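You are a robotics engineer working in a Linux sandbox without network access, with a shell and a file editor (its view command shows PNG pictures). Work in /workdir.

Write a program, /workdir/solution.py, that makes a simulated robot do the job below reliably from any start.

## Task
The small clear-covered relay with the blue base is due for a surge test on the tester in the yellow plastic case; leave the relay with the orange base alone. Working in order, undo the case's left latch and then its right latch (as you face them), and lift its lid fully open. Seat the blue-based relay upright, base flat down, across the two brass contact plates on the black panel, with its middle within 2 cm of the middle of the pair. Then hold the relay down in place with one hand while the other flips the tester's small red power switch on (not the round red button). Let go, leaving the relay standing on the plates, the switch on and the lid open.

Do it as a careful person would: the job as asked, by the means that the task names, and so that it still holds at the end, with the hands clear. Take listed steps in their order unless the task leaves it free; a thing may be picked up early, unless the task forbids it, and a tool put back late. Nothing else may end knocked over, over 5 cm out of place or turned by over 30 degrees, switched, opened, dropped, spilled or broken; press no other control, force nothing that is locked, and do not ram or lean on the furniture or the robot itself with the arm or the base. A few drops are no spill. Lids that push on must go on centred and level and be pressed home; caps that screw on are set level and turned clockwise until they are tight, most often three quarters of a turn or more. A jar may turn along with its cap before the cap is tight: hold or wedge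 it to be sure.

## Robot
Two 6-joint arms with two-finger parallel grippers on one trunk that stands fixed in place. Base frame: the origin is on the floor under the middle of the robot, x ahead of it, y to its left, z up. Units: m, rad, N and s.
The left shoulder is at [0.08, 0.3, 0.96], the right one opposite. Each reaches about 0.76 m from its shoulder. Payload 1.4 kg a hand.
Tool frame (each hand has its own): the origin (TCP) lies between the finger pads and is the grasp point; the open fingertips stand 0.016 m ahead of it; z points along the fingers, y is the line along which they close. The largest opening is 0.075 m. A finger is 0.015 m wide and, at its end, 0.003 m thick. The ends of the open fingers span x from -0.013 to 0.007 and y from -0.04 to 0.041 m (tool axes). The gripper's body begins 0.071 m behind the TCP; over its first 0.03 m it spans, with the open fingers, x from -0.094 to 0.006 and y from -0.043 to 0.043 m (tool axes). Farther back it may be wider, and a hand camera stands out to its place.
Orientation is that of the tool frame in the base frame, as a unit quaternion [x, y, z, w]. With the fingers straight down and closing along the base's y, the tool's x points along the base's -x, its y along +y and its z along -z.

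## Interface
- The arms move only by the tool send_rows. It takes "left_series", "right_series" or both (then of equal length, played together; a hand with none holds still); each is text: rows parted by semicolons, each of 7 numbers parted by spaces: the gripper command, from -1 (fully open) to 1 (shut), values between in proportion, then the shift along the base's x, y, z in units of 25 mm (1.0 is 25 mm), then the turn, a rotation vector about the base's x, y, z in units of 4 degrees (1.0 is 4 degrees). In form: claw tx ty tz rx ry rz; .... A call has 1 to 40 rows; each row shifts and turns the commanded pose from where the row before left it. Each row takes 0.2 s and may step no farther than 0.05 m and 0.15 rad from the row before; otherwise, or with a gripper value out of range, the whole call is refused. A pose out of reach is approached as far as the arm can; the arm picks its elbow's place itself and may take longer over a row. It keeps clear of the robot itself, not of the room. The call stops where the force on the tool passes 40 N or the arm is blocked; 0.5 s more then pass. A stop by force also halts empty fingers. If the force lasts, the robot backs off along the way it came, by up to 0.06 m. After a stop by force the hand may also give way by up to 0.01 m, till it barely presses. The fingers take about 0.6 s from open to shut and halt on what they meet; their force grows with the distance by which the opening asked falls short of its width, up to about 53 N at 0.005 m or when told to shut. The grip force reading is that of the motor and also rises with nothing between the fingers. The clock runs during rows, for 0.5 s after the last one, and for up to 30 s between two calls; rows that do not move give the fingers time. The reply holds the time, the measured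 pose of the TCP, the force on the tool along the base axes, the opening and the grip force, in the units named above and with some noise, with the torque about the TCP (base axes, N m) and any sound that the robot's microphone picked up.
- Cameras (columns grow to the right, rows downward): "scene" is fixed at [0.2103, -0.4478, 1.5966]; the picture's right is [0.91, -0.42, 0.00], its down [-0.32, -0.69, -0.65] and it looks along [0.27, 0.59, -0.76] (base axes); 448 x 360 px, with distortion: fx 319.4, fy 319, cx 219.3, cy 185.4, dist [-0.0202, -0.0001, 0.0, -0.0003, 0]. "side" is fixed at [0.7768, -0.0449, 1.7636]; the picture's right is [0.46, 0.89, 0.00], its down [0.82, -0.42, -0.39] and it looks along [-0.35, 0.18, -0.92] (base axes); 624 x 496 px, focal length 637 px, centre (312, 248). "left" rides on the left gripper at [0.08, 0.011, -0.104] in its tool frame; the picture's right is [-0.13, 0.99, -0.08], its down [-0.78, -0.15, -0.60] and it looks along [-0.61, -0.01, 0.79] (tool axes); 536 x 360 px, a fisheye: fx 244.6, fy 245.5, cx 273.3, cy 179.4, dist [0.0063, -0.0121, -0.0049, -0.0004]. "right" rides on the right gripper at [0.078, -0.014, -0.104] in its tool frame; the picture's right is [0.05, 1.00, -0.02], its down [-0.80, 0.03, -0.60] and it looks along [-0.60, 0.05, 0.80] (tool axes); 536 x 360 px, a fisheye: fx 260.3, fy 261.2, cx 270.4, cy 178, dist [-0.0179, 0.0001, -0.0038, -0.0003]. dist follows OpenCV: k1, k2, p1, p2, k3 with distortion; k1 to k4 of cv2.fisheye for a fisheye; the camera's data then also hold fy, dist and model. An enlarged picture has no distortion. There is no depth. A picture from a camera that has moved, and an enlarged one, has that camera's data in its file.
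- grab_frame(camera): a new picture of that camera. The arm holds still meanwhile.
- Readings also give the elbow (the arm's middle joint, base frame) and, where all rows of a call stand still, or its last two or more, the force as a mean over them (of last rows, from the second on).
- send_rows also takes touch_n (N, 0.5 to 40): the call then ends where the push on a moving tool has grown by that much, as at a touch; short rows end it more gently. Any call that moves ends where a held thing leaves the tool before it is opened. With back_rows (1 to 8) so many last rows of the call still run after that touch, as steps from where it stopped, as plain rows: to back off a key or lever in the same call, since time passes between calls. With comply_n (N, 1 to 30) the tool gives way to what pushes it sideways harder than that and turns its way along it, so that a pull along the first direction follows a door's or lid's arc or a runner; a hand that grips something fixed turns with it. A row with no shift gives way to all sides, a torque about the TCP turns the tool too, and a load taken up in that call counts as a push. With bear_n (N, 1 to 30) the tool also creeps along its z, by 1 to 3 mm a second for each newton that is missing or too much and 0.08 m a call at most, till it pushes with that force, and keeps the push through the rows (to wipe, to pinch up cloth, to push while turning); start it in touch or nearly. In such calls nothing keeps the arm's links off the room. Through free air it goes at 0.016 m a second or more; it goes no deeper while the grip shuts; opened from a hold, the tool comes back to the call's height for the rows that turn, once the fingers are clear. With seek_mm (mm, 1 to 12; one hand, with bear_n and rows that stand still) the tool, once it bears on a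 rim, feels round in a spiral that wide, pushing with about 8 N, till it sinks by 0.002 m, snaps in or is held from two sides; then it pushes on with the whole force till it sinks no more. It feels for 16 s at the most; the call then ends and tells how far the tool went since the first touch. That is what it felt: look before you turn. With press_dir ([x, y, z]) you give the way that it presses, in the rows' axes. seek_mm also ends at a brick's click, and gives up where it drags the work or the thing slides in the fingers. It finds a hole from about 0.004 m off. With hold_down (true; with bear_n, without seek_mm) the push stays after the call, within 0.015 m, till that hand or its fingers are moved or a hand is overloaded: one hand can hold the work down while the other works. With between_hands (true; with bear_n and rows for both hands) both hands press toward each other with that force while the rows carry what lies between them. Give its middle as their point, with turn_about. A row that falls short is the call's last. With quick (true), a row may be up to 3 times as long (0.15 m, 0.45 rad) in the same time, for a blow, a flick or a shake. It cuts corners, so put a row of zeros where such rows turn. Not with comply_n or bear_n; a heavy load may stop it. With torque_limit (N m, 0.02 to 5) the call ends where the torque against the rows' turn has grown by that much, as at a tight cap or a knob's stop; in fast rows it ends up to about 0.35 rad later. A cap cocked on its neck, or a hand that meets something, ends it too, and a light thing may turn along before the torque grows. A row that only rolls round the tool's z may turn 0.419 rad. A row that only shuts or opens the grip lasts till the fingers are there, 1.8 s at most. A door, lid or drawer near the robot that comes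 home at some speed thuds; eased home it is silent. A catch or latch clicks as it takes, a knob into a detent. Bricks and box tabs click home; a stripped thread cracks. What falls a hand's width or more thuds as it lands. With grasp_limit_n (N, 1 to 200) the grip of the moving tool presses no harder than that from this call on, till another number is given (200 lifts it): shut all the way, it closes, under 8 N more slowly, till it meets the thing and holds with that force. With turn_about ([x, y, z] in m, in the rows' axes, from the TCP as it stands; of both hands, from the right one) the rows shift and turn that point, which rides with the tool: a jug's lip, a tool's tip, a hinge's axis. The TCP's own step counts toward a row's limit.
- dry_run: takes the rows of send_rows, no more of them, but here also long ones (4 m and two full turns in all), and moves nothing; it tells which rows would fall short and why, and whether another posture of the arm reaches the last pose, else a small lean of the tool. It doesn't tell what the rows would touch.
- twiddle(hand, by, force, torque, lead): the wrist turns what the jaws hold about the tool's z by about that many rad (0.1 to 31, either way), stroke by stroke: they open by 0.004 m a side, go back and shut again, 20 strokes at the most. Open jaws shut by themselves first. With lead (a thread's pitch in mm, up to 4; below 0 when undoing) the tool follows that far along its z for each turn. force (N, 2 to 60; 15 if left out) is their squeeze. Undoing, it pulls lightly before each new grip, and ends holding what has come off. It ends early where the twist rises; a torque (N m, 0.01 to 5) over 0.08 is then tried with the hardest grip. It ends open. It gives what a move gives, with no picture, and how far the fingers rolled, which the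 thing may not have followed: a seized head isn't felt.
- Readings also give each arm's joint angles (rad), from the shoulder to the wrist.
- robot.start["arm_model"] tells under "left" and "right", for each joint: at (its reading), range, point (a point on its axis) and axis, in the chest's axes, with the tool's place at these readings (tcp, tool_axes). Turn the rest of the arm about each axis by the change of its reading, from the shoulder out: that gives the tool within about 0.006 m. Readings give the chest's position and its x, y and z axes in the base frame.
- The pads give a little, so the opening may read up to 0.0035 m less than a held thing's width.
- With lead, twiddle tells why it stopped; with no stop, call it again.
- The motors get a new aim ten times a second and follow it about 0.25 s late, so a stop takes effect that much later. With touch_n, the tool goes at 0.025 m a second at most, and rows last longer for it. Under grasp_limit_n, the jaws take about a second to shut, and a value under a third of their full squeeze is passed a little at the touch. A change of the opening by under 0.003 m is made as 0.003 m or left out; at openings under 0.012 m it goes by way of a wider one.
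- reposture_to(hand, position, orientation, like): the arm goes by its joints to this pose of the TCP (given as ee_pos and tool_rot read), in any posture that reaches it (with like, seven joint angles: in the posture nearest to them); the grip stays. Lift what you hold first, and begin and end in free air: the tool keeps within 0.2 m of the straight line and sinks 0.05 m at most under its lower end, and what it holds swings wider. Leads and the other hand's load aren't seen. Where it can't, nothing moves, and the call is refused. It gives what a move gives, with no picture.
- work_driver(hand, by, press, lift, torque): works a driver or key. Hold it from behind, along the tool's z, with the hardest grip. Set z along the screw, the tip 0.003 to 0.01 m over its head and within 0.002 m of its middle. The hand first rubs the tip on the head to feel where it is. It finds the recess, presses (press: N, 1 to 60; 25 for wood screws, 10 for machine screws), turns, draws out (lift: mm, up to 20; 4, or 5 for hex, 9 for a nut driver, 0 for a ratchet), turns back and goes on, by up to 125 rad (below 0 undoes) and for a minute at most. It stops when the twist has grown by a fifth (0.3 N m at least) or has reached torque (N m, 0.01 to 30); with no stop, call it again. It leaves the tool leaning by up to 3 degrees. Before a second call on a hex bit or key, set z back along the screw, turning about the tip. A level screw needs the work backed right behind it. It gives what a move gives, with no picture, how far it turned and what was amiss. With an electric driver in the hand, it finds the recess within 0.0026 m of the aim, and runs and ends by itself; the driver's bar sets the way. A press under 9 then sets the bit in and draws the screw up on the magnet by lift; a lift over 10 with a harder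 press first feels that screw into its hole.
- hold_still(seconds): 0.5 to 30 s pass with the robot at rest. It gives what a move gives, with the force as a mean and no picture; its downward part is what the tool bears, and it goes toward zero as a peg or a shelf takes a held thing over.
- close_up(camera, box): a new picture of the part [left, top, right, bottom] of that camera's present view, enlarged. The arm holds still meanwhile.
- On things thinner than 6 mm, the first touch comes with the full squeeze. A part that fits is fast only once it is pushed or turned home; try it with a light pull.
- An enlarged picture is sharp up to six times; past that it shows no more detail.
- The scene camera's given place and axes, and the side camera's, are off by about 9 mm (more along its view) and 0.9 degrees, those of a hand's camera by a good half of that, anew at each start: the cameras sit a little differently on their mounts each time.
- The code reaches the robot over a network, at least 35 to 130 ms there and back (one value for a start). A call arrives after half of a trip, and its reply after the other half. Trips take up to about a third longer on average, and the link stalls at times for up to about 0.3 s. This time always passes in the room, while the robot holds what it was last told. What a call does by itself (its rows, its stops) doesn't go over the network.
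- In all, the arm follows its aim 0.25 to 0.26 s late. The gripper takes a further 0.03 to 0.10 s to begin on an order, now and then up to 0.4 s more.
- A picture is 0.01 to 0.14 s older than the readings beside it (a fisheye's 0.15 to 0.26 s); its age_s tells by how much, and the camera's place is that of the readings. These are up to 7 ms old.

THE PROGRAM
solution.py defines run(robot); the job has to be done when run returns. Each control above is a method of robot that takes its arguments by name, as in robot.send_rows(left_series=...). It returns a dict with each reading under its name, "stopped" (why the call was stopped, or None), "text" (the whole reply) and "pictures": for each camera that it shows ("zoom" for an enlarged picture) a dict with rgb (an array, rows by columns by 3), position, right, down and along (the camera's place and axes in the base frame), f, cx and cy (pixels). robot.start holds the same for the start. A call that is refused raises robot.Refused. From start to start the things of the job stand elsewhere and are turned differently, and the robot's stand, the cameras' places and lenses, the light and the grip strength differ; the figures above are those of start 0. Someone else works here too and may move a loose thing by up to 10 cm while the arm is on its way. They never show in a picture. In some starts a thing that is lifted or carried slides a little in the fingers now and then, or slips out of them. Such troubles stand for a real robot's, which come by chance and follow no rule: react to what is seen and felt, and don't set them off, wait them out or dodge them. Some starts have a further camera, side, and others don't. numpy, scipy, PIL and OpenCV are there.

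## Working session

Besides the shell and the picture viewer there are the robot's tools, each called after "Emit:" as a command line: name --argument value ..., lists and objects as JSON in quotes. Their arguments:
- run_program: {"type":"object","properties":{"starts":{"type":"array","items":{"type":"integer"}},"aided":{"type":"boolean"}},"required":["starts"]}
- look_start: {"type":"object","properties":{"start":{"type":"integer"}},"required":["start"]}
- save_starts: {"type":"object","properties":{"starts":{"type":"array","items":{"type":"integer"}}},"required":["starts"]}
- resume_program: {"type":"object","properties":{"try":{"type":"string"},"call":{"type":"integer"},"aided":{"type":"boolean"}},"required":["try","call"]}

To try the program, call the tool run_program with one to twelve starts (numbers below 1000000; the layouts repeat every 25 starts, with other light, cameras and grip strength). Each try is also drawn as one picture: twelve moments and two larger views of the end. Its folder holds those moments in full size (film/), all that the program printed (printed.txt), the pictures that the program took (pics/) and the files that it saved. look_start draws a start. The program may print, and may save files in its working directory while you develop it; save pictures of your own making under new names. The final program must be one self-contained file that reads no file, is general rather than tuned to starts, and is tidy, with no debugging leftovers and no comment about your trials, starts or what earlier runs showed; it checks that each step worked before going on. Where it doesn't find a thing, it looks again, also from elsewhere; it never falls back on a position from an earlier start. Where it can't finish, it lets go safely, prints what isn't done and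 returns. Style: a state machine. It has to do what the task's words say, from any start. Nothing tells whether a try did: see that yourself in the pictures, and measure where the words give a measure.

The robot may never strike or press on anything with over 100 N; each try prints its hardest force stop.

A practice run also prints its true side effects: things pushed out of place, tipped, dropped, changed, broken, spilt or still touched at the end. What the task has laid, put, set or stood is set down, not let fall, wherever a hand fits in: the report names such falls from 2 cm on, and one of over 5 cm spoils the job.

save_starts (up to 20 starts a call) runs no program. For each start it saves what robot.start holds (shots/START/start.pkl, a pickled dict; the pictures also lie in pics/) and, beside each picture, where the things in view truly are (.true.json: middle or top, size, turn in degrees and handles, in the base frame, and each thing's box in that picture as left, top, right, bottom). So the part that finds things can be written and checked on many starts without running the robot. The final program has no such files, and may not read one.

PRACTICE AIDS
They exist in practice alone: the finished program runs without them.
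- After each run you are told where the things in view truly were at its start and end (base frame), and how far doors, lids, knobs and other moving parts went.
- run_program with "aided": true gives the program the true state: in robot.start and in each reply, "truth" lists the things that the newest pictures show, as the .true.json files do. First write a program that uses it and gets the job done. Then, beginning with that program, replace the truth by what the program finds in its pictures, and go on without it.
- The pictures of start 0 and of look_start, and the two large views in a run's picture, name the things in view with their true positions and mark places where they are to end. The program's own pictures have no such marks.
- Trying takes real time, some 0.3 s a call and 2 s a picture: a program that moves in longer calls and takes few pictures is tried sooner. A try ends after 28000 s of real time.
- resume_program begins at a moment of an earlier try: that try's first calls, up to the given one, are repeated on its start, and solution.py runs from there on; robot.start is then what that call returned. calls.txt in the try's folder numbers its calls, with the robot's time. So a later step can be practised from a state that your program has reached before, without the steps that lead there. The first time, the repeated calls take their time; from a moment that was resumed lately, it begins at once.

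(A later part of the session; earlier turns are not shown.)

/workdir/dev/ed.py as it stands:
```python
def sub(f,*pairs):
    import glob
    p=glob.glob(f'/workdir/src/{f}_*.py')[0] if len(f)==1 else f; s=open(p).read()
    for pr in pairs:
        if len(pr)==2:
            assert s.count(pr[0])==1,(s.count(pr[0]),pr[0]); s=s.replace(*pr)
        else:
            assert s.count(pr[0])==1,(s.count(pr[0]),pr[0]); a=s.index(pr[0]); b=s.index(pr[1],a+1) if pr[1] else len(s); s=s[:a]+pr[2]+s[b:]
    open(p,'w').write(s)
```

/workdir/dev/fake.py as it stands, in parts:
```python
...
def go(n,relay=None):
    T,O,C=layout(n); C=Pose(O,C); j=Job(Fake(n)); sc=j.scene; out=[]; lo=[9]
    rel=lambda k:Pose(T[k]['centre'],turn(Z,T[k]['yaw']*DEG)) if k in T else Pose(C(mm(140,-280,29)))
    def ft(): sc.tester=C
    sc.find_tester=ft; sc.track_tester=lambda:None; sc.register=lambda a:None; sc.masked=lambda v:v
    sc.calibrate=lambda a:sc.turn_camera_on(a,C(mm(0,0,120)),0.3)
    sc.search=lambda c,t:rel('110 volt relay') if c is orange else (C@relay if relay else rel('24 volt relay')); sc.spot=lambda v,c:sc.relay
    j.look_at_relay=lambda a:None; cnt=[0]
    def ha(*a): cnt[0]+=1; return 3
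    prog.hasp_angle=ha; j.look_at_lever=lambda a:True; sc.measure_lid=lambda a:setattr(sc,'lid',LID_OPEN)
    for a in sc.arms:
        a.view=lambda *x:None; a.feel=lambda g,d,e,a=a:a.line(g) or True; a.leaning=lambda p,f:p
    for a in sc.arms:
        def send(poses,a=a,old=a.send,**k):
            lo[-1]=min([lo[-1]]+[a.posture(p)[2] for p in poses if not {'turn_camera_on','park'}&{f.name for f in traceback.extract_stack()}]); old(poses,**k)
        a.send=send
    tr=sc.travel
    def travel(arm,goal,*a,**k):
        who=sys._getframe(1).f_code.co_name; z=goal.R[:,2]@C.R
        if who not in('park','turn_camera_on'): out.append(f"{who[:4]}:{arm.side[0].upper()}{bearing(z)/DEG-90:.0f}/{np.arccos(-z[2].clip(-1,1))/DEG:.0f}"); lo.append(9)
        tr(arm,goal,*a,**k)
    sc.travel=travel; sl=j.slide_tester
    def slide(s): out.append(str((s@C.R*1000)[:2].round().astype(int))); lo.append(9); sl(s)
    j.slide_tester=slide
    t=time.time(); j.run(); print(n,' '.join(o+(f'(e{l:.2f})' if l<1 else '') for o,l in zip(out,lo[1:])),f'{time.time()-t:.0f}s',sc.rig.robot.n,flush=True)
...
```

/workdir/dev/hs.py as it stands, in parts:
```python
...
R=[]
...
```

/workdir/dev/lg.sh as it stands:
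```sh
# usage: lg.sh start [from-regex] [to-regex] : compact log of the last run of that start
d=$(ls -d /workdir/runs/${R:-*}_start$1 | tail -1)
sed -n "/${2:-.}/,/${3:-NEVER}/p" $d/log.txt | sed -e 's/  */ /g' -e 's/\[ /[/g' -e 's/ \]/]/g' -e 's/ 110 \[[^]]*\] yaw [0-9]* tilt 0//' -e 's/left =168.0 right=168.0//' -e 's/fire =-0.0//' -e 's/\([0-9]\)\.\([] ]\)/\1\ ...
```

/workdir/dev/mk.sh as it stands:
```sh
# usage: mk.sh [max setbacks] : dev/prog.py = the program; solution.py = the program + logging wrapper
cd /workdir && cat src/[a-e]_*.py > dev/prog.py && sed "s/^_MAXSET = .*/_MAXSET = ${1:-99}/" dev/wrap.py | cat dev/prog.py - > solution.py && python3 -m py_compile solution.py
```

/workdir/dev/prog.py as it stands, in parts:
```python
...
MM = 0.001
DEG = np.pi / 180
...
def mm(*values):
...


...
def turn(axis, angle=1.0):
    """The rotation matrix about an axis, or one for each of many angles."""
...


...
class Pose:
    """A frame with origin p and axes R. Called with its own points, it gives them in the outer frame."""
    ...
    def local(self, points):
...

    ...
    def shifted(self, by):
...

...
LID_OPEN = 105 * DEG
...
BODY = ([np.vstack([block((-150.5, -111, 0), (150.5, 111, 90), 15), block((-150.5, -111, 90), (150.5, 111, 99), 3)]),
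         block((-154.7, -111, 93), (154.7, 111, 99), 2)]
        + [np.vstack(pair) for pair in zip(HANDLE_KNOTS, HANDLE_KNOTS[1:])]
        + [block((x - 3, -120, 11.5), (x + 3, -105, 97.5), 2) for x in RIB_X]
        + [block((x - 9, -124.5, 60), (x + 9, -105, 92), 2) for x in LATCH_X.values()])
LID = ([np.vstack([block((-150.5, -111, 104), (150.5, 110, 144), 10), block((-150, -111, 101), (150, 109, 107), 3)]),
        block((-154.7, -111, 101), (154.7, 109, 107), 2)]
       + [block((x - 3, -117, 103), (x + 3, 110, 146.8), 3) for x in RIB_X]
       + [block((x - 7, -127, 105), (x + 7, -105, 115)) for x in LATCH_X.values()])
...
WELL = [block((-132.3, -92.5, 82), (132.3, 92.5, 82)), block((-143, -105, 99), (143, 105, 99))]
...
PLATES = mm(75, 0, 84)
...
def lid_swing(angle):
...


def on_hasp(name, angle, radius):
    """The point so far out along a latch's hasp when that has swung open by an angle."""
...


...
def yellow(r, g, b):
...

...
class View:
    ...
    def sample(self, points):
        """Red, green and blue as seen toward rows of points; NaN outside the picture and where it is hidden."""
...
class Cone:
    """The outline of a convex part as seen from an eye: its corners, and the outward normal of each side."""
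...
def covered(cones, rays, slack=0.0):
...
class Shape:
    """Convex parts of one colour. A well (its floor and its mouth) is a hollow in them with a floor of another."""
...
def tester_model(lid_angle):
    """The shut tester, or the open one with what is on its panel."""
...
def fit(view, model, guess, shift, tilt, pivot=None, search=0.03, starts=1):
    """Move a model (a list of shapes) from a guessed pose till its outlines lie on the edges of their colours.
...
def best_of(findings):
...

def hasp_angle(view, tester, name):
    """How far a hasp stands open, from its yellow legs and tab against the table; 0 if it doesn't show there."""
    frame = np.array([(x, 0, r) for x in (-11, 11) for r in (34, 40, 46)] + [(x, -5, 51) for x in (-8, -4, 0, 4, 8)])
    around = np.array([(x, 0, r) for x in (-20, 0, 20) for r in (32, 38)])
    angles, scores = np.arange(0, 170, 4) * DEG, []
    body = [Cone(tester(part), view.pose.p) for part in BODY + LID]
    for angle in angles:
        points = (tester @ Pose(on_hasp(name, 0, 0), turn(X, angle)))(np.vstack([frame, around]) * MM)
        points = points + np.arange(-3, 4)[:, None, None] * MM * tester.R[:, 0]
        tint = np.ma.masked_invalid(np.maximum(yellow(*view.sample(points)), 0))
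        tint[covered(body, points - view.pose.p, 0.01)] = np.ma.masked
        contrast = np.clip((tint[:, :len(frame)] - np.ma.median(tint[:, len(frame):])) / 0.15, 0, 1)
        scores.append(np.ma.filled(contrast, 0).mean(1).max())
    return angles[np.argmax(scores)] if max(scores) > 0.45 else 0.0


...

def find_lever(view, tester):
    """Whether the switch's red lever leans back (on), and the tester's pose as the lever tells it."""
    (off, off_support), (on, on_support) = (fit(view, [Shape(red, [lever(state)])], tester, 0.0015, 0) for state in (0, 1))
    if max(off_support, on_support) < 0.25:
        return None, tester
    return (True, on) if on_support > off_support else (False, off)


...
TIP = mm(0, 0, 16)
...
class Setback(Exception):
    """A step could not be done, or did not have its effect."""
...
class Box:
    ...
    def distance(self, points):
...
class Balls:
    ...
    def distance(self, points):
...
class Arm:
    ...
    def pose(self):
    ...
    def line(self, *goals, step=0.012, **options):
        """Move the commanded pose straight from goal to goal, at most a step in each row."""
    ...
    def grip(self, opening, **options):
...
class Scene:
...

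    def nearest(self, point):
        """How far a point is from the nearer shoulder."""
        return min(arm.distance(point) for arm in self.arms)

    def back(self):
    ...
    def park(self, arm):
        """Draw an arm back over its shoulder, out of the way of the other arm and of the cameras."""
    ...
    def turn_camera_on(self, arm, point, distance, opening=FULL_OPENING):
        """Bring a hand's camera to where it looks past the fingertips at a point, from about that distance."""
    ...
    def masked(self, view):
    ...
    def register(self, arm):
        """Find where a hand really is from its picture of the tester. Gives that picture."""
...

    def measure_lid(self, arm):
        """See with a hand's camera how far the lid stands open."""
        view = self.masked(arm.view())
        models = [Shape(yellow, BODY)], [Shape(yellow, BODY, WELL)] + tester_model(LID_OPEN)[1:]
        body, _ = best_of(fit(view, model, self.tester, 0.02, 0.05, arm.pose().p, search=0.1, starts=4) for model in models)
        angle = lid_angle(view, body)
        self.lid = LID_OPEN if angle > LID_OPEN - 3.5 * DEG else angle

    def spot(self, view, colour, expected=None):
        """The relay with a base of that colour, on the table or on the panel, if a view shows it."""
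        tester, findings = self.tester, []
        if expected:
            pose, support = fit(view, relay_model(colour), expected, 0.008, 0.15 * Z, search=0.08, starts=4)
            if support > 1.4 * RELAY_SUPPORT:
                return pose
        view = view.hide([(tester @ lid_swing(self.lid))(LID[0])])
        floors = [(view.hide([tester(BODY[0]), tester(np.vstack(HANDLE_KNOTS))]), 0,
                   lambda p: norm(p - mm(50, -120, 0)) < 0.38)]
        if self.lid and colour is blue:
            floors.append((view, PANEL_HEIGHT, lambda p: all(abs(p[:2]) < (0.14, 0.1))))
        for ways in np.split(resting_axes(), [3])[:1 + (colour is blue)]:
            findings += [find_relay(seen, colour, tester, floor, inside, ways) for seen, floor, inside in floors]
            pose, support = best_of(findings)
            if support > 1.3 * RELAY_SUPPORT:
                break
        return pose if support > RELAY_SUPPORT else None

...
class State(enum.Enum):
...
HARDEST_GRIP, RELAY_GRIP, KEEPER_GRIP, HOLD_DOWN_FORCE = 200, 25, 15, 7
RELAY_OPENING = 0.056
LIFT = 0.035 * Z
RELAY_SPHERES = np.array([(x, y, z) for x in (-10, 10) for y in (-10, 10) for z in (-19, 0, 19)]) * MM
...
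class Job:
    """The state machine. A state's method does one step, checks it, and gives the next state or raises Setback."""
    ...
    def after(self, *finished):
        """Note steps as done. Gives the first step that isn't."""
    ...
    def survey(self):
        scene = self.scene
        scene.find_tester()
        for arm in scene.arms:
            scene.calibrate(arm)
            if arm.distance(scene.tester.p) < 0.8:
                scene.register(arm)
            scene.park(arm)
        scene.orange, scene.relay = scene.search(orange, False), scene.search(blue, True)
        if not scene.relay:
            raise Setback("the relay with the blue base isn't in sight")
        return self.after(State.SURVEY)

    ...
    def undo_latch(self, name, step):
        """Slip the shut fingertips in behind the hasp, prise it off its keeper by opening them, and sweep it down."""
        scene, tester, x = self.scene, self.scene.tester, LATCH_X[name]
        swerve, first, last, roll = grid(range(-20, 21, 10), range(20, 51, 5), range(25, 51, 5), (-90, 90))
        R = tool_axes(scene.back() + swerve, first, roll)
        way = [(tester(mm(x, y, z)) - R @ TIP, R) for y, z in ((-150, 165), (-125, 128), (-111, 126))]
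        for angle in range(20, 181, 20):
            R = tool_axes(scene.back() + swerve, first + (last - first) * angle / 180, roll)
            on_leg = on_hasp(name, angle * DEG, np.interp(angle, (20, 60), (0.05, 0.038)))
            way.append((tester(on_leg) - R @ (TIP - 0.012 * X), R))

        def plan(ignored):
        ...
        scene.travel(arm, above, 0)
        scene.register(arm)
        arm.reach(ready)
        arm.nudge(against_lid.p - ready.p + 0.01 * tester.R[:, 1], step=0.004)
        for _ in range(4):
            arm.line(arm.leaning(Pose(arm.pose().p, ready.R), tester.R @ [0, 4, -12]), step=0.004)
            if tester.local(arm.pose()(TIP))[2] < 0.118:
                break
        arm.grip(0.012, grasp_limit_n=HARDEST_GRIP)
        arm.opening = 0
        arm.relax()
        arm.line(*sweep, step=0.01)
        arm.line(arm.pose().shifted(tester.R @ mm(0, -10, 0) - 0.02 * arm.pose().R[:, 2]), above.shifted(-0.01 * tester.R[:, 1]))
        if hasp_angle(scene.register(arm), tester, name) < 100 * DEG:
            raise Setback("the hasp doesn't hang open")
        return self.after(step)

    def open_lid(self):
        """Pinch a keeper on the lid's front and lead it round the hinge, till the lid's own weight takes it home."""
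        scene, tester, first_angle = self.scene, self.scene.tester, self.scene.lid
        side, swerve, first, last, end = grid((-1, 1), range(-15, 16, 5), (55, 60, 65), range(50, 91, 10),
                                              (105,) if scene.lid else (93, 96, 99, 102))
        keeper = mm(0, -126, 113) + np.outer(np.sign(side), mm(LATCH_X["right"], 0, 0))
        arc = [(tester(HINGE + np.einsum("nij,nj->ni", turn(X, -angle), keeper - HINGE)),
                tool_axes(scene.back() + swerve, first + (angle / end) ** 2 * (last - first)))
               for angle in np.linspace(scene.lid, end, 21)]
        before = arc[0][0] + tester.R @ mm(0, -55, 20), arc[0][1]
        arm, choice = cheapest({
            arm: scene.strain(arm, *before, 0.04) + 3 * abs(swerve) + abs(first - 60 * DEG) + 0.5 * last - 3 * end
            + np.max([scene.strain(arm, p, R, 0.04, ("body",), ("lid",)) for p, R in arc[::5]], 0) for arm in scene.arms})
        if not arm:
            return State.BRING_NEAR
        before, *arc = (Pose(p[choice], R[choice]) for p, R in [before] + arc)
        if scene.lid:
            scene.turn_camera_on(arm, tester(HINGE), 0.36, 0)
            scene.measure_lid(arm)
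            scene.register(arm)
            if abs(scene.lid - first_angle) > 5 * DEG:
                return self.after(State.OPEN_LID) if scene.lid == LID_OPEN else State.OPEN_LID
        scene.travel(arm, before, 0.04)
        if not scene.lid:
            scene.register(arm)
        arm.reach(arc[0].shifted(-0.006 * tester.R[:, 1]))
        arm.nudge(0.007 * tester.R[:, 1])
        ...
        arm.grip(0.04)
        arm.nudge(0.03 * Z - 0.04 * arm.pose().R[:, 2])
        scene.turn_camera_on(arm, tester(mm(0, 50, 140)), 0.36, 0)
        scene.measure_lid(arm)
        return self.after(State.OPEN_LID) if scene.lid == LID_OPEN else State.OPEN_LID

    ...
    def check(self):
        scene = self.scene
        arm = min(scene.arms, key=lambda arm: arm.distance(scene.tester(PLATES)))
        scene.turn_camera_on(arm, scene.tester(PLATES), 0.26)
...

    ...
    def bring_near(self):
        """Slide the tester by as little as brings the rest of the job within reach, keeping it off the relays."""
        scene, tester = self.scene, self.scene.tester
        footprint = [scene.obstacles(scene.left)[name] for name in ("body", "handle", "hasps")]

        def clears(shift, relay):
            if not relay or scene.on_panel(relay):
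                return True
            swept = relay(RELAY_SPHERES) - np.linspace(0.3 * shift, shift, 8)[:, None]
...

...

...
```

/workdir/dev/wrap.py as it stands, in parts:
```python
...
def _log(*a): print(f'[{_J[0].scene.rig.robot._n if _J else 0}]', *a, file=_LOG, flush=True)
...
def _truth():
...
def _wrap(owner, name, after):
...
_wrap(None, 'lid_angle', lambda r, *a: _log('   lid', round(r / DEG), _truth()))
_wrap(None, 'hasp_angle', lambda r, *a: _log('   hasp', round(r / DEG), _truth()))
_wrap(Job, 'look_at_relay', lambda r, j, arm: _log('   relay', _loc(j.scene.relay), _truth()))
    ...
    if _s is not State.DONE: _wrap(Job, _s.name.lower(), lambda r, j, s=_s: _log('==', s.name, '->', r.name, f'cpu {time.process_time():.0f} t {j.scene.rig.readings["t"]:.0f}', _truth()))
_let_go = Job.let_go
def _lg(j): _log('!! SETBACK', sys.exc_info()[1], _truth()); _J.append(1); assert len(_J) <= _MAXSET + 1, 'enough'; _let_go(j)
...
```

```bash
cd /workdir/dev && python3 - <<'E'
from ed import sub
sub('b',
('def hasp_angle(view, tester, name):','def find_lever(view, tester):','''def hasp_hangs_open(view, tester, name):
    """Whether a hasp's yellow legs and tab show against the table, swung down below their pivot."""
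    frame = [(x, 0, r) for x in (-11, 11) for r in (34, 40, 46)] + [(x, -5, 51) for x in (-8, -4, 0, 4, 8)]
    beside = [(x, 0, r) for x in (-20, 20) for r in (34, 40, 46, 52)]
    body = [Cone(tester(part), view.pose.p) for part in BODY + LID]
    for angle in np.arange(100, 170, 4) * DEG:
        points = (tester @ Pose(on_hasp(name, 0, 0), turn(X, angle)))(np.array(frame + beside) * MM)
        points = points + np.arange(-3, 4)[:, None, None] * MM * tester.R[:, 0]
        tint = np.ma.masked_invalid(np.maximum(yellow(*view.sample(points)), 0))
        tint[covered(body, points - view.pose.p, 0.01)] = np.ma.masked
        contrast = (tint[:, :len(frame)] - np.ma.median(tint[:, len(frame):]) - 0.08) / 0.12
        if np.ma.filled(contrast, 0).clip(0, 1).mean(1).max() > 0.6:
            return True
    return False


def lid_angle(sightings):
    """How far the lid stands open, from views that each come with the tester's pose in them."""
    def support(angle):
        return sum(fit(view, [Shape(yellow, LID)], tester @ lid_swing(angle), 0.001, 0, search=0.01)[1] ** 2
                   for view, tester in sightings)

    rough = max(np.arange(0, 106, 5) * DEG, key=support)
    return max(rough + np.arange(-4, 5) * DEG, key=support) if rough else 0.0


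'''))
sub('d',
('    def measure_lid(self, arm):','    def spot(','''    def measure_lid(self, arm):
        """See how far the lid stands open, with a hand's camera and, once that hand is parked, with the fixed ones."""
        self.turn_camera_on(arm, self.tester(mm(0, 50, 190)), 0.42, 0)
        views = [self.masked(arm.view())]
        self.park(arm)
        views += [self.masked(camera.view()) for camera in self.lookouts]
        models = [Shape(yellow, BODY)], [Shape(yellow, BODY, WELL)] + tester_model(LID_OPEN)[1:]
        doubts = [(0.02, 0.05, views[0].pose.p)] + [(0.02 * (X + Y), 0.05 * Z)] * len(self.lookouts)
        bodies = [best_of(fit(view, model, self.tester, *doubt, search=0.08, starts=4) for model in models)[0]
                  for view, doubt in zip(views, doubts)]
        angle = lid_angle(list(zip(views, bodies)))
        self.lid = LID_OPEN if angle > LID_OPEN - 4.5 * DEG else angle

'''))
sub('e',
('range(20, 51, 5), range(25, 51, 5), (-90, 90))','range(20, 46, 5), range(25, 51, 5), (-90, 90))'),
('        arm.grip(0.012, grasp_limit_n=HARDEST_GRIP)','        arm.line(arm.pose().shifted(tester.R @ mm(0, -10, 0)','''        arm.grip(PRISE_SPREAD / np.cos(first[choice]), grasp_limit_n=HARDEST_GRIP)
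        arm.line(arm.pose().shifted(tester.R @ mm(0, -14, 0)), step=0.006)
        arm.opening = 0
        arm.line(sweep[0])
        if tester.local(arm.pose()(TIP))[1] > -0.125:
            raise Setback("the hasp doesn't come off its keeper")
        arm.line(*sweep[1:], step=0.01)
'''),
('if hasp_angle(scene.register(arm), tester, name) < 100 * DEG:','if not hasp_hangs_open(scene.register(arm), tester, name):'),
('RELAY_OPENING = 0.056\n','RELAY_OPENING, PRISE_SPREAD = 0.056, 0.017\n'),
('''        scene, tester, first_angle = self.scene, self.scene.tester, self.scene.lid
''','''        scene, tester = self.scene, self.scene.tester
        if scene.lid:
            scene.measure_lid(scene.nearer_arm(tester.p))
            if scene.lid == LID_OPEN:
                return self.after(State.OPEN_LID)
'''),
('''            scene.measure_lid(arm)
            scene.register(arm)
            if abs(scene.lid - first_angle) > 5 * DEG:
                return self.after(State.OPEN_LID) if scene.lid == LID_OPEN else State.OPEN_LID
''','''            scene.register(arm)
'''),
('''        scene.turn_camera_on(arm, tester(mm(0, 50, 140)), 0.36, 0)
''',''),
('arm = min(scene.arms, key=lambda arm: arm.distance(scene.tester(PLATES)))','arm = scene.nearer_arm(scene.tester(PLATES))'),
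)
sub('d',('''    def nearest(self, point):
        """How far a point is from the nearer shoulder."""
        return min(arm.distance(point) for arm in self.arms)
''','''    def nearer_arm(self, point):
        return min(self.arms, key=lambda arm: arm.distance(point))

    def nearest(self, point):
        """How far a point is from the nearer shoulder."""
        return self.nearer_arm(point).distance(point)
'''))
sub('wrap.py',("_wrap(None, 'hasp_angle', lambda r, *a: _log('   hasp', round(r / DEG), _truth()))","_wrap(None, 'hasp_hangs_open', lambda r, *a: _log('   hasp', int(r), _truth()))"),
("_let_go = Job.let_go","_STOP = ''\ndef _stop(r, j, *a): assert not (_STOP and State[_STOP] in j.done), 'enough'\n_wrap(Job, 'clear_hands', _stop)\n_let_go = Job.let_go"))
sub('fake.py',('prog.hasp_angle=ha','prog.hasp_hangs_open=ha'))
open('mk.sh','w').write('''# usage: mk.sh [max setbacks] [stop after state] : dev/prog.py = the program; solution.py = the program + logging wrapper
cd /workdir && cat src/[a-e]_*.py > dev/prog.py && sed -e "s/^_MAXSET = .*/_MAXSET = ${1:-99}/" -e "s/^_STOP = .*/_STOP = '$2'/" dev/wrap.py | cat dev/prog.py - ${X:+dev/$X} > solution.py && python3 -m py_compile solution.py
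''')
E
sh mk.sh 3 OPEN_LID
```

```text
(no output)
```

Emit:
run_program --starts '[1,19,11,4,18,20]' --aided true

```text
start 1: the program ran to its end; ended at 210 s after 99 calls; force stops 3, the hardest at 40 N; side effects: none; picture: runs/028_start1/film.png
truly, at the start (base frame, m): surge counter tester left latch middle [0.507, 0.029, 0.86], turned to 0.0 degrees (shut 0.0, open 168.0); surge counter tester right latch middle [0.627, -0.129, 0.86], turned to 0.0 degrees (shut 0.0, open 168.0); surge counter tester lid middle [0.665, 0.024, 0.885], turned to -0.0 degrees (shut 0.0, open 105.0); 24 volt relay middle [0.397, -0.035, 0.782], turned -33.0 degrees; 110 volt relay middle [0.572, -0.248, 0.782], turned -136.0 degrees; deep black case left latch middle [0.603, -0.412, 0.975], turned to 0.0 degrees (shut 0.0, open 168.0); deep black case left handle middle [0.715, -0.252, 0.858], turned to -0.0 degrees (shut 0.0, open 90.0); flat black case right latch middle [0.244, 0.621, 0.878], turned to 0.0 degrees (shut 0.0, open 168.0); surge counter tester middle [0.648, 0.011, 0.803], turned -53.0 degrees
truly, at the end (base frame, m): surge counter tester left latch middle [0.509, 0.031, 0.784], turned to 168.0 degrees (shut 0.0, open 168.0); surge counter tester right latch middle [0.627, -0.128, 0.784], turned to 168.0 degrees (shut 0.0, open 168.0); surge counter tester lid middle [0.81, 0.132, 0.955], turned to 105.0 degrees (shut 0.0, open 105.0); 24 volt relay middle [0.397, -0.035, 0.782], turned -33.0 degrees; counter tester contact pad top [0.716, -0.032, 0.837], turned -53.0 degrees; surge counter tester power switch middle [0.58, 0.086, 0.849], turned to -18.0 degrees (shut -18.0, open 18.0); deep black case left latch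 middle [0.603, -0.412, 0.975], turned to 0.0 degrees (shut 0.0, open 168.0); 110 volt relay middle [0.572, -0.248, 0.782], turned -136.0 degrees; surge counter tester fire button middle [0.611, 0.034, 0.841], slid to -0.0 (shut 0.0, open 0.004)
truly, parts that move: surge counter tester left latch turns from 0 (shut) to 168 (open) degrees: 0 at the start, 0 to 168 on the way, 168 at the end; surge counter tester right latch turns from 0 (shut) to 168 (open) degrees: 0 at the start, 0 to 168 on the way, 168 at the end; surge counter tester lid turns from 0 (shut) to 105 (open) degrees: -0 at the start, -0 to 105 on the way, 105 at the end; deep black case left latch turns from 0 (shut) to 168 (open) degrees: 0 at the start, 0 to 0 on the way, 0 at the end; deep black case left handle turns from 0 (shut) to 90 (open) degrees: -0 at the start, -0 to -0 on the way, -0 at the end; flat black case right latch turns from 0 (shut) to 168 (open) degrees: 0 at the start, 0 to 0 on the way, 0 at the end; deep black case lid turns from 0 (shut) to 100 (open) degrees: -0 at the start, -0 to -0 on the way, -0 at the end; surge counter tester power switch turns from -18 (shut) to 18 (open) degrees: -18 at the start, -18 to -18 on the way, -18 at the end
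Setback in undoing the left latch: the right arm was stopped: stopped in row 1 (right hand): the force on the tool passed its limit at 40 N (the readings are from after the stop); the commanded pose is now the measured one.
Setback in undoing the left latch: the right arm was stopped: stopped in row 1 (right hand): the force on the tool passed its limit at 40 N (the readings are from after the stop); the commanded pose is now the measured one.
Setback in undoing the left latch: the right arm was stopped: stopped in row 1 (right hand): the force on the tool passed its limit at 40 N (the readings are from after the stop); the commanded pose is now the measured one.
aborted
calls 100 cpu 53

start 19: the program ran to its end; ended at 181 s after 88 calls; force stops 1, the hardest at 46 N; side effects: none; picture: runs/028_start19/film.png
truly, at the start (base frame, m): surge counter tester left latch middle [0.526, 0.135, 0.847], turned to 0.0 degrees (shut 0.0, open 168.0); surge counter tester right latch middle [0.626, -0.036, 0.847], turned to 0.0 degrees (shut 0.0, open 168.0); surge counter tester lid middle [0.682, 0.111, 0.873], turned to -0.0 degrees (shut 0.0, open 105.0); 24 volt relay middle [0.455, -0.142, 0.77], turned 7.0 degrees; 110 volt relay middle [0.613, -0.195, 0.77], turned -135.0 degrees; deep black case left latch middle [0.649, -0.358, 0.962], turned to 0.0 degrees (shut 0.0, open 168.0); surge counter tester middle [0.664, 0.1, 0.791], turned -60.0 degrees; deep black case left handle middle [0.756, -0.195, 0.845], turned to -0.0 degrees (shut 0.0, open 90.0); flat black case right latch middle [0.161, 0.631, 0.865], turned to 0.0 degrees (shut 0.0, open 168.0)
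truly, at the end (base frame, m): surge counter tester left latch middle [0.512, 0.131, 0.795], turned to 109.2 degrees (shut 0.0, open 168.0); surge counter tester right latch middle [0.633, -0.028, 0.771], turned to 168.0 degrees (shut 0.0, open 168.0); surge counter tester lid middle [0.849, 0.204, 0.943], turned to 105.0 degrees (shut 0.0, open 105.0); 24 volt relay middle [0.455, -0.142, 0.77], turned 7.0 degrees; counter tester contact pad top [0.734, 0.055, 0.825], turned -61.0 degrees; surge counter tester power switch middle [0.615, 0.189, 0.836], turned to -18.0 degrees (shut -18.0, open 18.0); surge counter tester fire button middle [0.639, 0.134, 0.828], slid to -0.0 (shut 0.0, open 0.004); surge counter tester middle [0.678, 0.11, 0.791], turned -61.0 degrees; 110 volt relay middle [0.613, -0.195, 0.77], turned -135.0 degrees; deep black case left handle middle [0.756, -0.195, 0.845], turned to -0.0 degrees (shut 0.0, open 90.0); deep black case left latch middle [0.649, -0.358, 0.962], turned to 0.0 degrees (shut 0.0, open 168.0)
truly, parts that move: surge counter tester left latch turns from 0 (shut) to 168 (open) degrees: 0 at the start, 0 to 168 on the way, 109.2 at the end; surge counter tester right latch turns from 0 (shut) to 168 (open) degrees: 0 at the start, 0 to 168 on the way, 168 at the end; surge counter tester lid turns from 0 (shut) to 105 (open) degrees: -0 at the start, -0 to 105 on the way, 105 at the end; deep black case left latch turns from 0 (shut) to 168 (open) degrees: 0 at the start, 0 to 0 on the way, 0 at the end; deep black case left handle turns from 0 (shut) to 90 (open) degrees: -0 at the start, -0 to -0 on the way, -0 at the end; flat black case right latch turns from 0 (shut) to 168 (open) degrees: 0 at the start, 0 to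 0 on the way, 0 at the end; surge counter tester power switch turns from -18 (shut) to 18 (open) degrees: -18 at the start, -18 to -18 on the way, -18 at the end; surge counter tester fire button slides from 0 (shut) to 4 (open) mm: -0 at the start, -0 to -0 on the way, -0 at the end
Setback in undoing the right latch: the right arm was stopped: stopped in row 1 (right hand): the force on the tool passed its limit at 46 N (the readings are from after the stop); the commanded pose is now the measured one.
Setback in opening the lid: the left arm was stopped: stopped in row 13 (left hand): the held thing left the tool; the commanded pose is now the measured one.
Setback in opening the lid: the fingers missed the lid's keeper.
Setback in opening the lid: the left arm was stopped: stopped in row 3 (left hand): the held thing left the tool; the commanded pose is now the measured one.
aborted
calls 89 cpu 34

start 11: the program ran to its end; ended at 126 s after 59 calls; force stops 0; side effects: none; picture: runs/028_start11/film.png
truly, at the start (base frame, m): surge counter tester left latch middle [0.462, -0.277, 0.865], turned to 0.0 degrees (shut 0.0, open 168.0); surge counter tester right latch middle [0.428, -0.473, 0.865], turned to 0.0 degrees (shut 0.0, open 168.0); surge counter tester lid middle [0.567, -0.396, 0.891], turned to -0.0 degrees (shut 0.0, open 105.0); 24 volt relay middle [0.328, -0.508, 0.788], turned -19.0 degrees; 110 volt relay middle [0.328, -0.596, 0.788], turned -174.0 degrees; flat black case right latch middle [0.587, 0.417, 0.883], turned to 0.0 degrees (shut 0.0, open 168.0); deep black case left latch middle [0.253, -0.745, 0.98], turned to 0.0 degrees (shut 0.0, open 168.0); deep black case left handle middle [0.439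, -0.686, 0.863], turned to -0.0 degrees (shut 0.0, open 90.0); flat black case handle middle [0.598, 0.601, 0.8], turned to -0.0 degrees (shut 0.0, open 90.0); surge counter tester middle [0.545, -0.392, 0.809], turned -100.0 degrees
truly, at the end (base frame, m): surge counter tester left latch middle [0.459, -0.278, 0.79], turned to 168.0 degrees (shut 0.0, open 168.0); surge counter tester right latch middle [0.427, -0.473, 0.79], turned to 168.0 degrees (shut 0.0, open 168.0); surge counter tester lid middle [0.74, -0.425, 0.961], turned to 105.0 degrees (shut 0.0, open 105.0); 24 volt relay middle [0.328, -0.508, 0.788], turned -19.0 degrees; counter tester contact pad top [0.557, -0.471, 0.843], turned -99.0 degrees; surge counter tester power switch middle [0.548, -0.292, 0.855], turned to -18.0 degrees (shut -18.0, open 18.0); surge counter tester fire button middle [0.532, -0.35, 0.847], slid to -0.0 (shut 0.0, open 0.004); 110 volt relay middle [0.328, -0.596, 0.788], turned -174.0 degrees; surge counter tester middle [0.548, -0.393, 0.809], turned -99.0 degrees; deep black case left latch middle [0.253, -0.745, 0.98], turned to 0.0 degrees (shut 0.0, open 168.0); deep black case left handle middle [0.439, -0.686, 0.863], turned to -0.0 degrees (shut 0.0, open 90.0); flat black case right latch middle [0.587, 0.417, 0.883], turned to 0.0 degrees (shut 0.0, open 168.0)
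truly, parts that move: surge counter tester left latch turns from 0 (shut) to 168 (open) degrees: 0 at the start, 0 to 168 on the way, 168 at the end; surge counter tester right latch turns from 0 (shut) to 168 (open) degrees: 0 at the start, 0 to 168 on the way, 168 at the end; surge counter tester lid turns from 0 (shut) to 105 (open) degrees: -0 at the start, -0 to 105 on the way, 105 at the end; flat black case right latch turns from 0 (shut) to 168 (open) degrees: 0 at the start, 0 to 0 on the way, 0 at the end; deep black case left latch turns from 0 (shut) to 168 (open) degrees: 0 at the start, 0 to 0 on the way, 0 at the end; deep black case left handle turns from 0 (shut) to 90 (open) degrees: -0 at the start, -0 to -0 on the way, -0 at the end; flat black case handle turns from 0 (shut) to 90 (open) degrees: -0 at the start, -0 to -0 on the way, -0 at the end; surge counter tester power switch turns from -18 (shut) to 18 (open) degrees: -18 at the start, -18 to -18 on the way, -18 at the end
aborted
calls 60 cpu 42

start 4: the program ran to its end; ended at 154 s after 75 calls; force stops 1, the hardest at 40 N; side effects: none; picture: runs/028_start4/film.png
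truly, at the start (base frame, m): surge counter tester left latch middle [0.512, -0.263, 0.863], turned to 0.0 degrees (shut 0.0, open 168.0); surge counter tester right latch middle [0.438, -0.447, 0.863], turned to 0.0 degrees (shut 0.0, open 168.0); surge counter tester lid middle [0.589, -0.401, 0.889], turned to -0.0 degrees (shut 0.0, open 105.0); 24 volt relay middle [0.229, -0.399, 0.786], turned 172.0 degrees; flat black case right latch middle [0.595, 0.336, 0.881], turned to 0.0 degrees (shut 0.0, open 168.0); surge counter tester middle [0.569, -0.393, 0.807], turned -112.0 degrees; 110 volt relay middle [0.323, -0.566, 0.786], turned -180.0 degrees; flat black case handle middle [0.625, 0.518, 0.798], turned to -0.0 degrees (shut 0.0, open 90.0); deep black case left handle middle [0.424, -0.668, 0.861], turned to -0.0 degrees (shut 0.0, open 90.0); flat black case lid middle [0.799, 0.491, 0.914], turned to -0.0 degrees (shut 0.0, open 100.0); deep black case left latch middle [0.233, -0.707, 0.978], turned to 0.0 degrees (shut 0.0, open 168.0)
truly, at the end (base frame, m): surge counter tester left latch middle [0.509, -0.262, 0.787], turned to 168.0 degrees (shut 0.0, open 168.0); surge counter tester right latch middle [0.436, -0.446, 0.787], turned to 168.0 degrees (shut 0.0, open 168.0); surge counter tester lid middle [0.752, -0.466, 0.958], turned to 105.0 degrees (shut 0.0, open 105.0); 24 volt relay middle [0.229, -0.399, 0.786], turned 172.0 degrees; counter tester contact pad top [0.564, -0.472, 0.841], turned -112.0 degrees; surge counter tester power switch middle [0.593, -0.295, 0.852], turned to -18.0 degrees (shut -18.0, open 18.0); surge counter tester fire button middle [0.565, -0.348, 0.844], slid to -0.0 (shut 0.0, open 0.004); 110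 volt relay middle [0.323, -0.566, 0.786], turned -180.0 degrees; deep black case left latch middle [0.233, -0.707, 0.978], turned to 0.0 degrees (shut 0.0, open 168.0); flat black case right latch middle [0.595, 0.336, 0.881], turned to 0.0 degrees (shut 0.0, open 168.0); deep black case left handle middle [0.424, -0.668, 0.861], turned to -0.0 degrees (shut 0.0, open 90.0); surge counter tester middle [0.572, -0.394, 0.807], turned -112.0 degrees
truly, parts that move: surge counter tester left latch turns from 0 (shut) to 168 (open) degrees: 0 at the start, 0 to 168 on the way, 168 at the end; surge counter tester right latch turns from 0 (shut) to 168 (open) degrees: 0 at the start, 0 to 168 on the way, 168 at the end; surge counter tester lid turns from 0 (shut) to 105 (open) degrees: -0 at the start, -0 to 105 on the way, 105 at the end; flat black case right latch turns from 0 (shut) to 168 (open) degrees: 0 at the start, 0 to 0 on the way, 0 at the end; flat black case handle turns from 0 (shut) to 90 (open) degrees: -0 at the start, -0 to -0 on the way, -0 at the end; deep black case left handle turns from 0 (shut) to 90 (open) degrees: -0 at the start, -0 to -0 on the way, -0 at the end; flat black case lid turns from 0 (shut) to 100 (open) degrees: -0 at the start, -0 to -0 on the way, -0 at the end; deep black case left latch turns from 0 (shut) to 168 (open) degrees: 0 at the start, 0 to 0 on the way, 0 at the end
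Setback in undoing the right latch: the right arm was stopped: stopped in row 2 (right hand): the force on the tool passed its limit at 40 N (the readings are from after the stop); the commanded pose is now the measured one.
aborted
calls 76 cpu 47

start 18: the program ran to its end; ended at 135 s after 63 calls; force stops 0; side effects: none; picture: runs/028_start18/film.png
truly, at the start (base frame, m): surge counter tester left latch middle [0.518, 0.105, 0.862], turned to 0.0 degrees (shut 0.0, open 168.0); surge counter tester right latch middle [0.637, -0.053, 0.862], turned to 0.0 degrees (shut 0.0, open 168.0); surge counter tester lid middle [0.676, 0.1, 0.888], turned to -0.0 degrees (shut 0.0, open 105.0); 24 volt relay middle [0.536, -0.108, 0.785], turned -90.0 degrees; 110 volt relay middle [0.612, -0.205, 0.785], turned -136.0 degrees; deep black case left latch middle [0.645, -0.369, 0.977], turned to 0.0 degrees (shut 0.0, open 168.0); surge counter tester middle [0.659, 0.087, 0.806], turned -53.0 degrees; deep black case left handle middle [0.755, -0.208, 0.86], turned to -0.0 degrees (shut 0.0, open 90.0)
truly, at the end (base frame, m): surge counter tester left latch middle [0.523, 0.108, 0.786], turned to 168.0 degrees (shut 0.0, open 168.0); surge counter tester right latch middle [0.641, -0.051, 0.786], turned to 168.0 degrees (shut 0.0, open 168.0); surge counter tester lid middle [0.824, 0.208, 0.958], turned to 105.0 degrees (shut 0.0, open 105.0); 24 volt relay middle [0.536, -0.108, 0.785], turned -90.0 degrees; counter tester contact pad top [0.73, 0.045, 0.84], turned -53.0 degrees; surge counter tester power switch middle [0.594, 0.162, 0.851], turned to -18.0 degrees (shut -18.0, open 18.0); surge counter tester fire button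 middle [0.625, 0.11, 0.843], slid to -0.0 (shut 0.0, open 0.004); deep black case left latch middle [0.645, -0.369, 0.977], turned to 0.0 degrees (shut 0.0, open 168.0); 110 volt relay middle [0.612, -0.205, 0.785], turned -136.0 degrees
truly, parts that move: surge counter tester left latch turns from 0 (shut) to 168 (open) degrees: 0 at the start, 0 to 168 on the way, 168 at the end; surge counter tester right latch turns from 0 (shut) to 168 (open) degrees: 0 at the start, 0 to 168 on the way, 168 at the end; surge counter tester lid turns from 0 (shut) to 105 (open) degrees: -0 at the start, -0 to 105 on the way, 105 at the end; deep black case left latch turns from 0 (shut) to 168 (open) degrees: 0 at the start, 0 to 0 on the way, 0 at the end; deep black case left handle turns from 0 (shut) to 90 (open) degrees: -0 at the start, -0 to -0 on the way, -0 at the end; deep black case lid turns from 0 (shut) to 100 (open) degrees: -0 at the start, -0 to -0 on the way, -0 at the end; surge counter tester power switch turns from -18 (shut) to 18 (open) degrees: -18 at the start, -18 to -18 on the way, -18 at the end; surge counter tester fire button slides from 0 (shut) to 4 (open) mm: -0 at the start, -0 to -0 on the way, -0 at the end
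aborted
calls 64 cpu 41

start 20: the program ran to its end; ended at 150 s after 75 calls; force stops 1, the hardest at 40 N; side effects: none; picture: runs/028_start20/film.png
truly, at the start (base frame, m): surge counter tester left latch middle [0.488, -0.265, 0.856], turned to 0.0 degrees (shut 0.0, open 168.0); surge counter tester right latch middle [0.417, -0.45, 0.856], turned to 0.0 degrees (shut 0.0, open 168.0); surge counter tester lid middle [0.567, -0.402, 0.882], turned to -0.0 degrees (shut 0.0, open 105.0); 24 volt relay middle [0.286, -0.376, 0.779], turned 64.0 degrees; flat black case right latch middle [0.585, 0.379, 0.874], turned to 0.0 degrees (shut 0.0, open 168.0); surge counter tester middle [0.547, -0.394, 0.8], turned -111.0 degrees; 110 volt relay middle [0.3, -0.583, 0.779], turned -175.0 degrees; flat black case handle middle [0.6, 0.563, 0.791], turned to -0.0 degrees (shut 0.0, open 90.0); deep black case left handle middle [0.409, -0.676, 0.854], turned to -0.0 degrees (shut 0.0, open 90.0)
truly, at the end (base frame, m): surge counter tester left latch middle [0.486, -0.265, 0.78], turned to 168.0 degrees (shut 0.0, open 168.0); surge counter tester right latch middle [0.416, -0.45, 0.78], turned to 168.0 degrees (shut 0.0, open 168.0); surge counter tester lid middle [0.733, -0.464, 0.952], turned to 105.0 degrees (shut 0.0, open 105.0); 24 volt relay middle [0.286, -0.376, 0.779], turned 64.0 degrees; counter tester contact pad top [0.545, -0.473, 0.834], turned -111.0 degrees; surge counter tester power switch middle [0.571, -0.296, 0.845], turned to -18.0 degrees (shut -18.0, open 18.0); surge counter tester fire button middle [0.543, -0.35, 0.837], slid to -0.0 (shut 0.0, open 0.004); 110 volt relay middle [0.3, -0.583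, 0.779], turned -175.0 degrees; surge counter tester middle [0.551, -0.395, 0.8], turned -111.0 degrees; deep black case left latch middle [0.221, -0.731, 0.971], turned to 0.0 degrees (shut 0.0, open 168.0); deep black case left handle middle [0.409, -0.676, 0.854], turned to -0.0 degrees (shut 0.0, open 90.0); flat black case right latch middle [0.585, 0.379, 0.874], turned to 0.0 degrees (shut 0.0, open 168.0)
truly, parts that move: surge counter tester left latch turns from 0 (shut) to 168 (open) degrees: 0 at the start, 0 to 168 on the way, 168 at the end; surge counter tester right latch turns from 0 (shut) to 168 (open) degrees: 0 at the start, 0 to 168 on the way, 168 at the end; surge counter tester lid turns from 0 (shut) to 105 (open) degrees: -0 at the start, -0 to 105 on the way, 105 at the end; flat black case right latch turns from 0 (shut) to 168 (open) degrees: 0 at the start, 0 to 0 on the way, 0 at the end; flat black case handle turns from 0 (shut) to 90 (open) degrees: -0 at the start, -0 to -0 on the way, -0 at the end; deep black case left handle turns from 0 (shut) to 90 (open) degrees: -0 at the start, -0 to -0 on the way, -0 at the end; deep black case left latch turns from 0 (shut) to 168 (open) degrees: 0 at the start, 0 to 0 on the way, 0 at the end; surge counter tester power switch turns from -18 (shut) to 18 (open) degrees: -18 at the start, -18 to -18 on the way, -18 at the end
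Setback in undoing the right latch: the right arm was stopped: stopped in row 1 (right hand): the force on the tool passed its limit at 40 N (the readings are from after the stop); the commanded pose is now the measured one.
aborted
calls 76 cpu 47
```

```bash
cd /workdir/dev && for s in 1 19 4 20; do sh lg.sh $s | grep -B3 '!! SETBACK the right' | cut -c1-110 | grep -v '^--\|SETB'; sh lg.sh $s >/dev/null; grep -h 'SETBACK the right' $(ls -d ../runs/028_start$s)/log.txt | grep -o 'left =.*lid'; done; sh lg.sh 19 'RIGHT_LATCH -> OPEN' | grep -v 'settle' | cut -c1-130 | head -20
```

```text
[23] r undo_latch/nudge 7 tip [-99.4 -113.1 121.3] h-1 t28 y-0 F [0.8 -6.1 1.7] gap 0.0 
[24] r left_latch/undo_latch 21 tip [-101.3 -114.5 111.1] h1 t29 y0 F [-1.2 -3.5 9.2] gap 0.0 
[25] r undo_latch/grip 3 tip [-101 -122.3 110] h0 t27 y-0 F [-0.6 1.7 0.2] gap 20.0 stopped in row 1 (right ha
[35] r undo_latch/nudge 7 tip [-98.8 -112.1 122.8] h1 t22 y-0 F [0.8 -15.3 -0.9] gap 0.0 
[36] r left_latch/undo_latch 21 tip [-102 -113.9 109.7] h2 t23 y0 F [0.1 -0.4 11.1] gap 0.0 
[37] r undo_latch/grip 3 tip [-101.1 -121.8 109.6] h1 t22 y0 F [-0.2 0.7 0.3] gap 19.0 stopped in row 1 (right
[49] r undo_latch/nudge 7 tip [-99.7 -112.1 124.9] h-0 t23 y0 F [0.1 -9.4 0.8] gap 0.0 
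[50] r left_latch/undo_latch 21 tip [-103.9 -113.3 110] h3 t24 y1 F [-0.2 1.5 9.1] gap 0.0 
[51] r undo_latch/grip 3 tip [-102 -121.1 109.5] h2 t22 y-0 F [-0.2 2.2 0.7] gap 19.0 stopped in row 1 (right 
left =38.1 right=0.0 lid
left =38.2 right=0.0 lid
left =38.3 right=0.0 lid
[39] r undo_latch/nudge 7 tip [98.5 -112.2 120.9] h1 t42 y180 F [-0.9 -12.8 1.6] gap 0.0 
[40] r right_latch/undo_latch 26 tip [99.4 -114.5 117] h-0 t44 y-180 F [-1.2 -9.7 10.8] gap 0.0 
[41] r undo_latch/grip 3 tip [101.5 -119.3 109.5] h0 t43 y-180 F [1.1 0.4 0] gap 24.1 stopped in row 1 (right 
left =168.0 right=59.1 lid
[37] r undo_latch/nudge 7 tip [98.5 -112.6 119.7] h-0 t23 y-180 F [-0.3 -5.7 0.6] gap 0.0 
[38] r right_latch/undo_latch 13 tip [100.6 -113.9 112.1] h-2 t24 y180 F [0 -5.4 8.9] gap 0.0 
[39] r undo_latch/grip 3 tip [100.1 -122.8 110.2] h-1 t22 y-180 F [-0.4 -1.5 1.2] gap 19.1 stopped in row 2 (r
left =168.0 right=35.4 lid
[37] r undo_latch/nudge 7 tip [97 -113 121.7] h1 t22 y-180 F [0.6 -7.1 0.1] gap 0.0 
[38] r right_latch/undo_latch 13 tip [101 -114.8 111.6] h-3 t24 y179 F [0.2 0.7 7.7] gap 0.0 
[39] r undo_latch/grip 3 tip [100.4 -125.2 108.7] h-3 t22 y179 F [0.3 -0.5 1] gap 19.0 stopped in row 1 (right
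left =168.0 right=37.4 lid
[58] == RIGHT_LATCH -> OPEN_LID cpu 25 t 119 TRUE case [690.4 116.4 741] -58.8  lid=-0.0 24 [99 -335.2 29] yaw 66 tilt 0
[59] r travel/travel 16 tip [43.2 -500.4 333.6] h-4 t26 y-93 F [-0.5 4.1 3.4] gap 0.0 
[60] fit track_tester side 0.85 moved [2.6 2 0] [0 0 0.6]
[61] l travel/travel 11 tip [-92.5 -165.6 128.5] h-5 t60 y-96 F [-0.1 0.2 2.7] gap 40.0 
[62] fit register left 0.85 moved [-1.3 -4.1 -7] [-0.9 1.6 1.4]
[62] corr l [-2.8 6.9 1.3] offset [-1.8 3.5 2.8] skew [-0.1 -0.5 1.4]
[63] l open_lid/reach 5 tip [-97 -116.6 108.2] h-5 t60 y-95 F [-4 -3.2 1.3] gap 40.0 
[67] l open_lid/nudge 1 tip [-100.5 -113.4 100.5] h-5 t60 y-96 F [-3.7 -3.1 -1.1] gap 40.0 
[68] l open_lid/grip 3 tip [-102 -113 99.8] h-5 t59 y-96 F [-4.2 -3.5 1.1] gap 16.2 
[69] l <module>/open_lid 40 tip [-103.3 26.9 310.7] h-3 t73 y-97 F [-7 -7.1 -1.7] gap 15.1 
[70] l <module>/open_lid 20 tip [-94.2 104.7 340] h-5 t83 y-96 F [0.6 -0.1 1.2] gap 0.0 stopped in row 13 (left hand): the held th
[70] !! SETBACK the left arm was stopped: stopped in row 13 (left hand): the held thing left the tool; the commanded pose is now t
[71] l let_go/relax 1 tip [-94.1 104.7 339.9] h-5 t83 y-96 F [-0.6 -0.4 -0.3] gap 0.0 
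[72] l let_go/nudge 4 tip [-97.3 72.6 352.2] h-5 t82 y-102 F [8.8 9.2 2.1] gap 0.0 
[73] r let_go/relax 1 tip [42.9 -503.3 332.4] h-5 t27 y-93 F [0.8 2 2.3] gap 0.0 
[74] l travel/travel 14 tip [-291.3 -268.3 335.2] h-46 t25 y-137 F [1.3 -2.1 -1.6] gap 0.0 
[75] fit track_tester side 0.53 moved [5.9 3.5 0] [0 0 -0]
[75] fit track_tester side 0.54 moved [6.1 3.3 0] [0 0 -0.1]
[76] l travel/travel 11 tip [-95.4 -165.8 129.3] h-11 t60 y-100 F [-1 -0.2 3.5] gap 40.0 
[77] fit register left 0.59 moved [-4.6 -4.1 -45.2] [-0.1 0.5 0.2]
```

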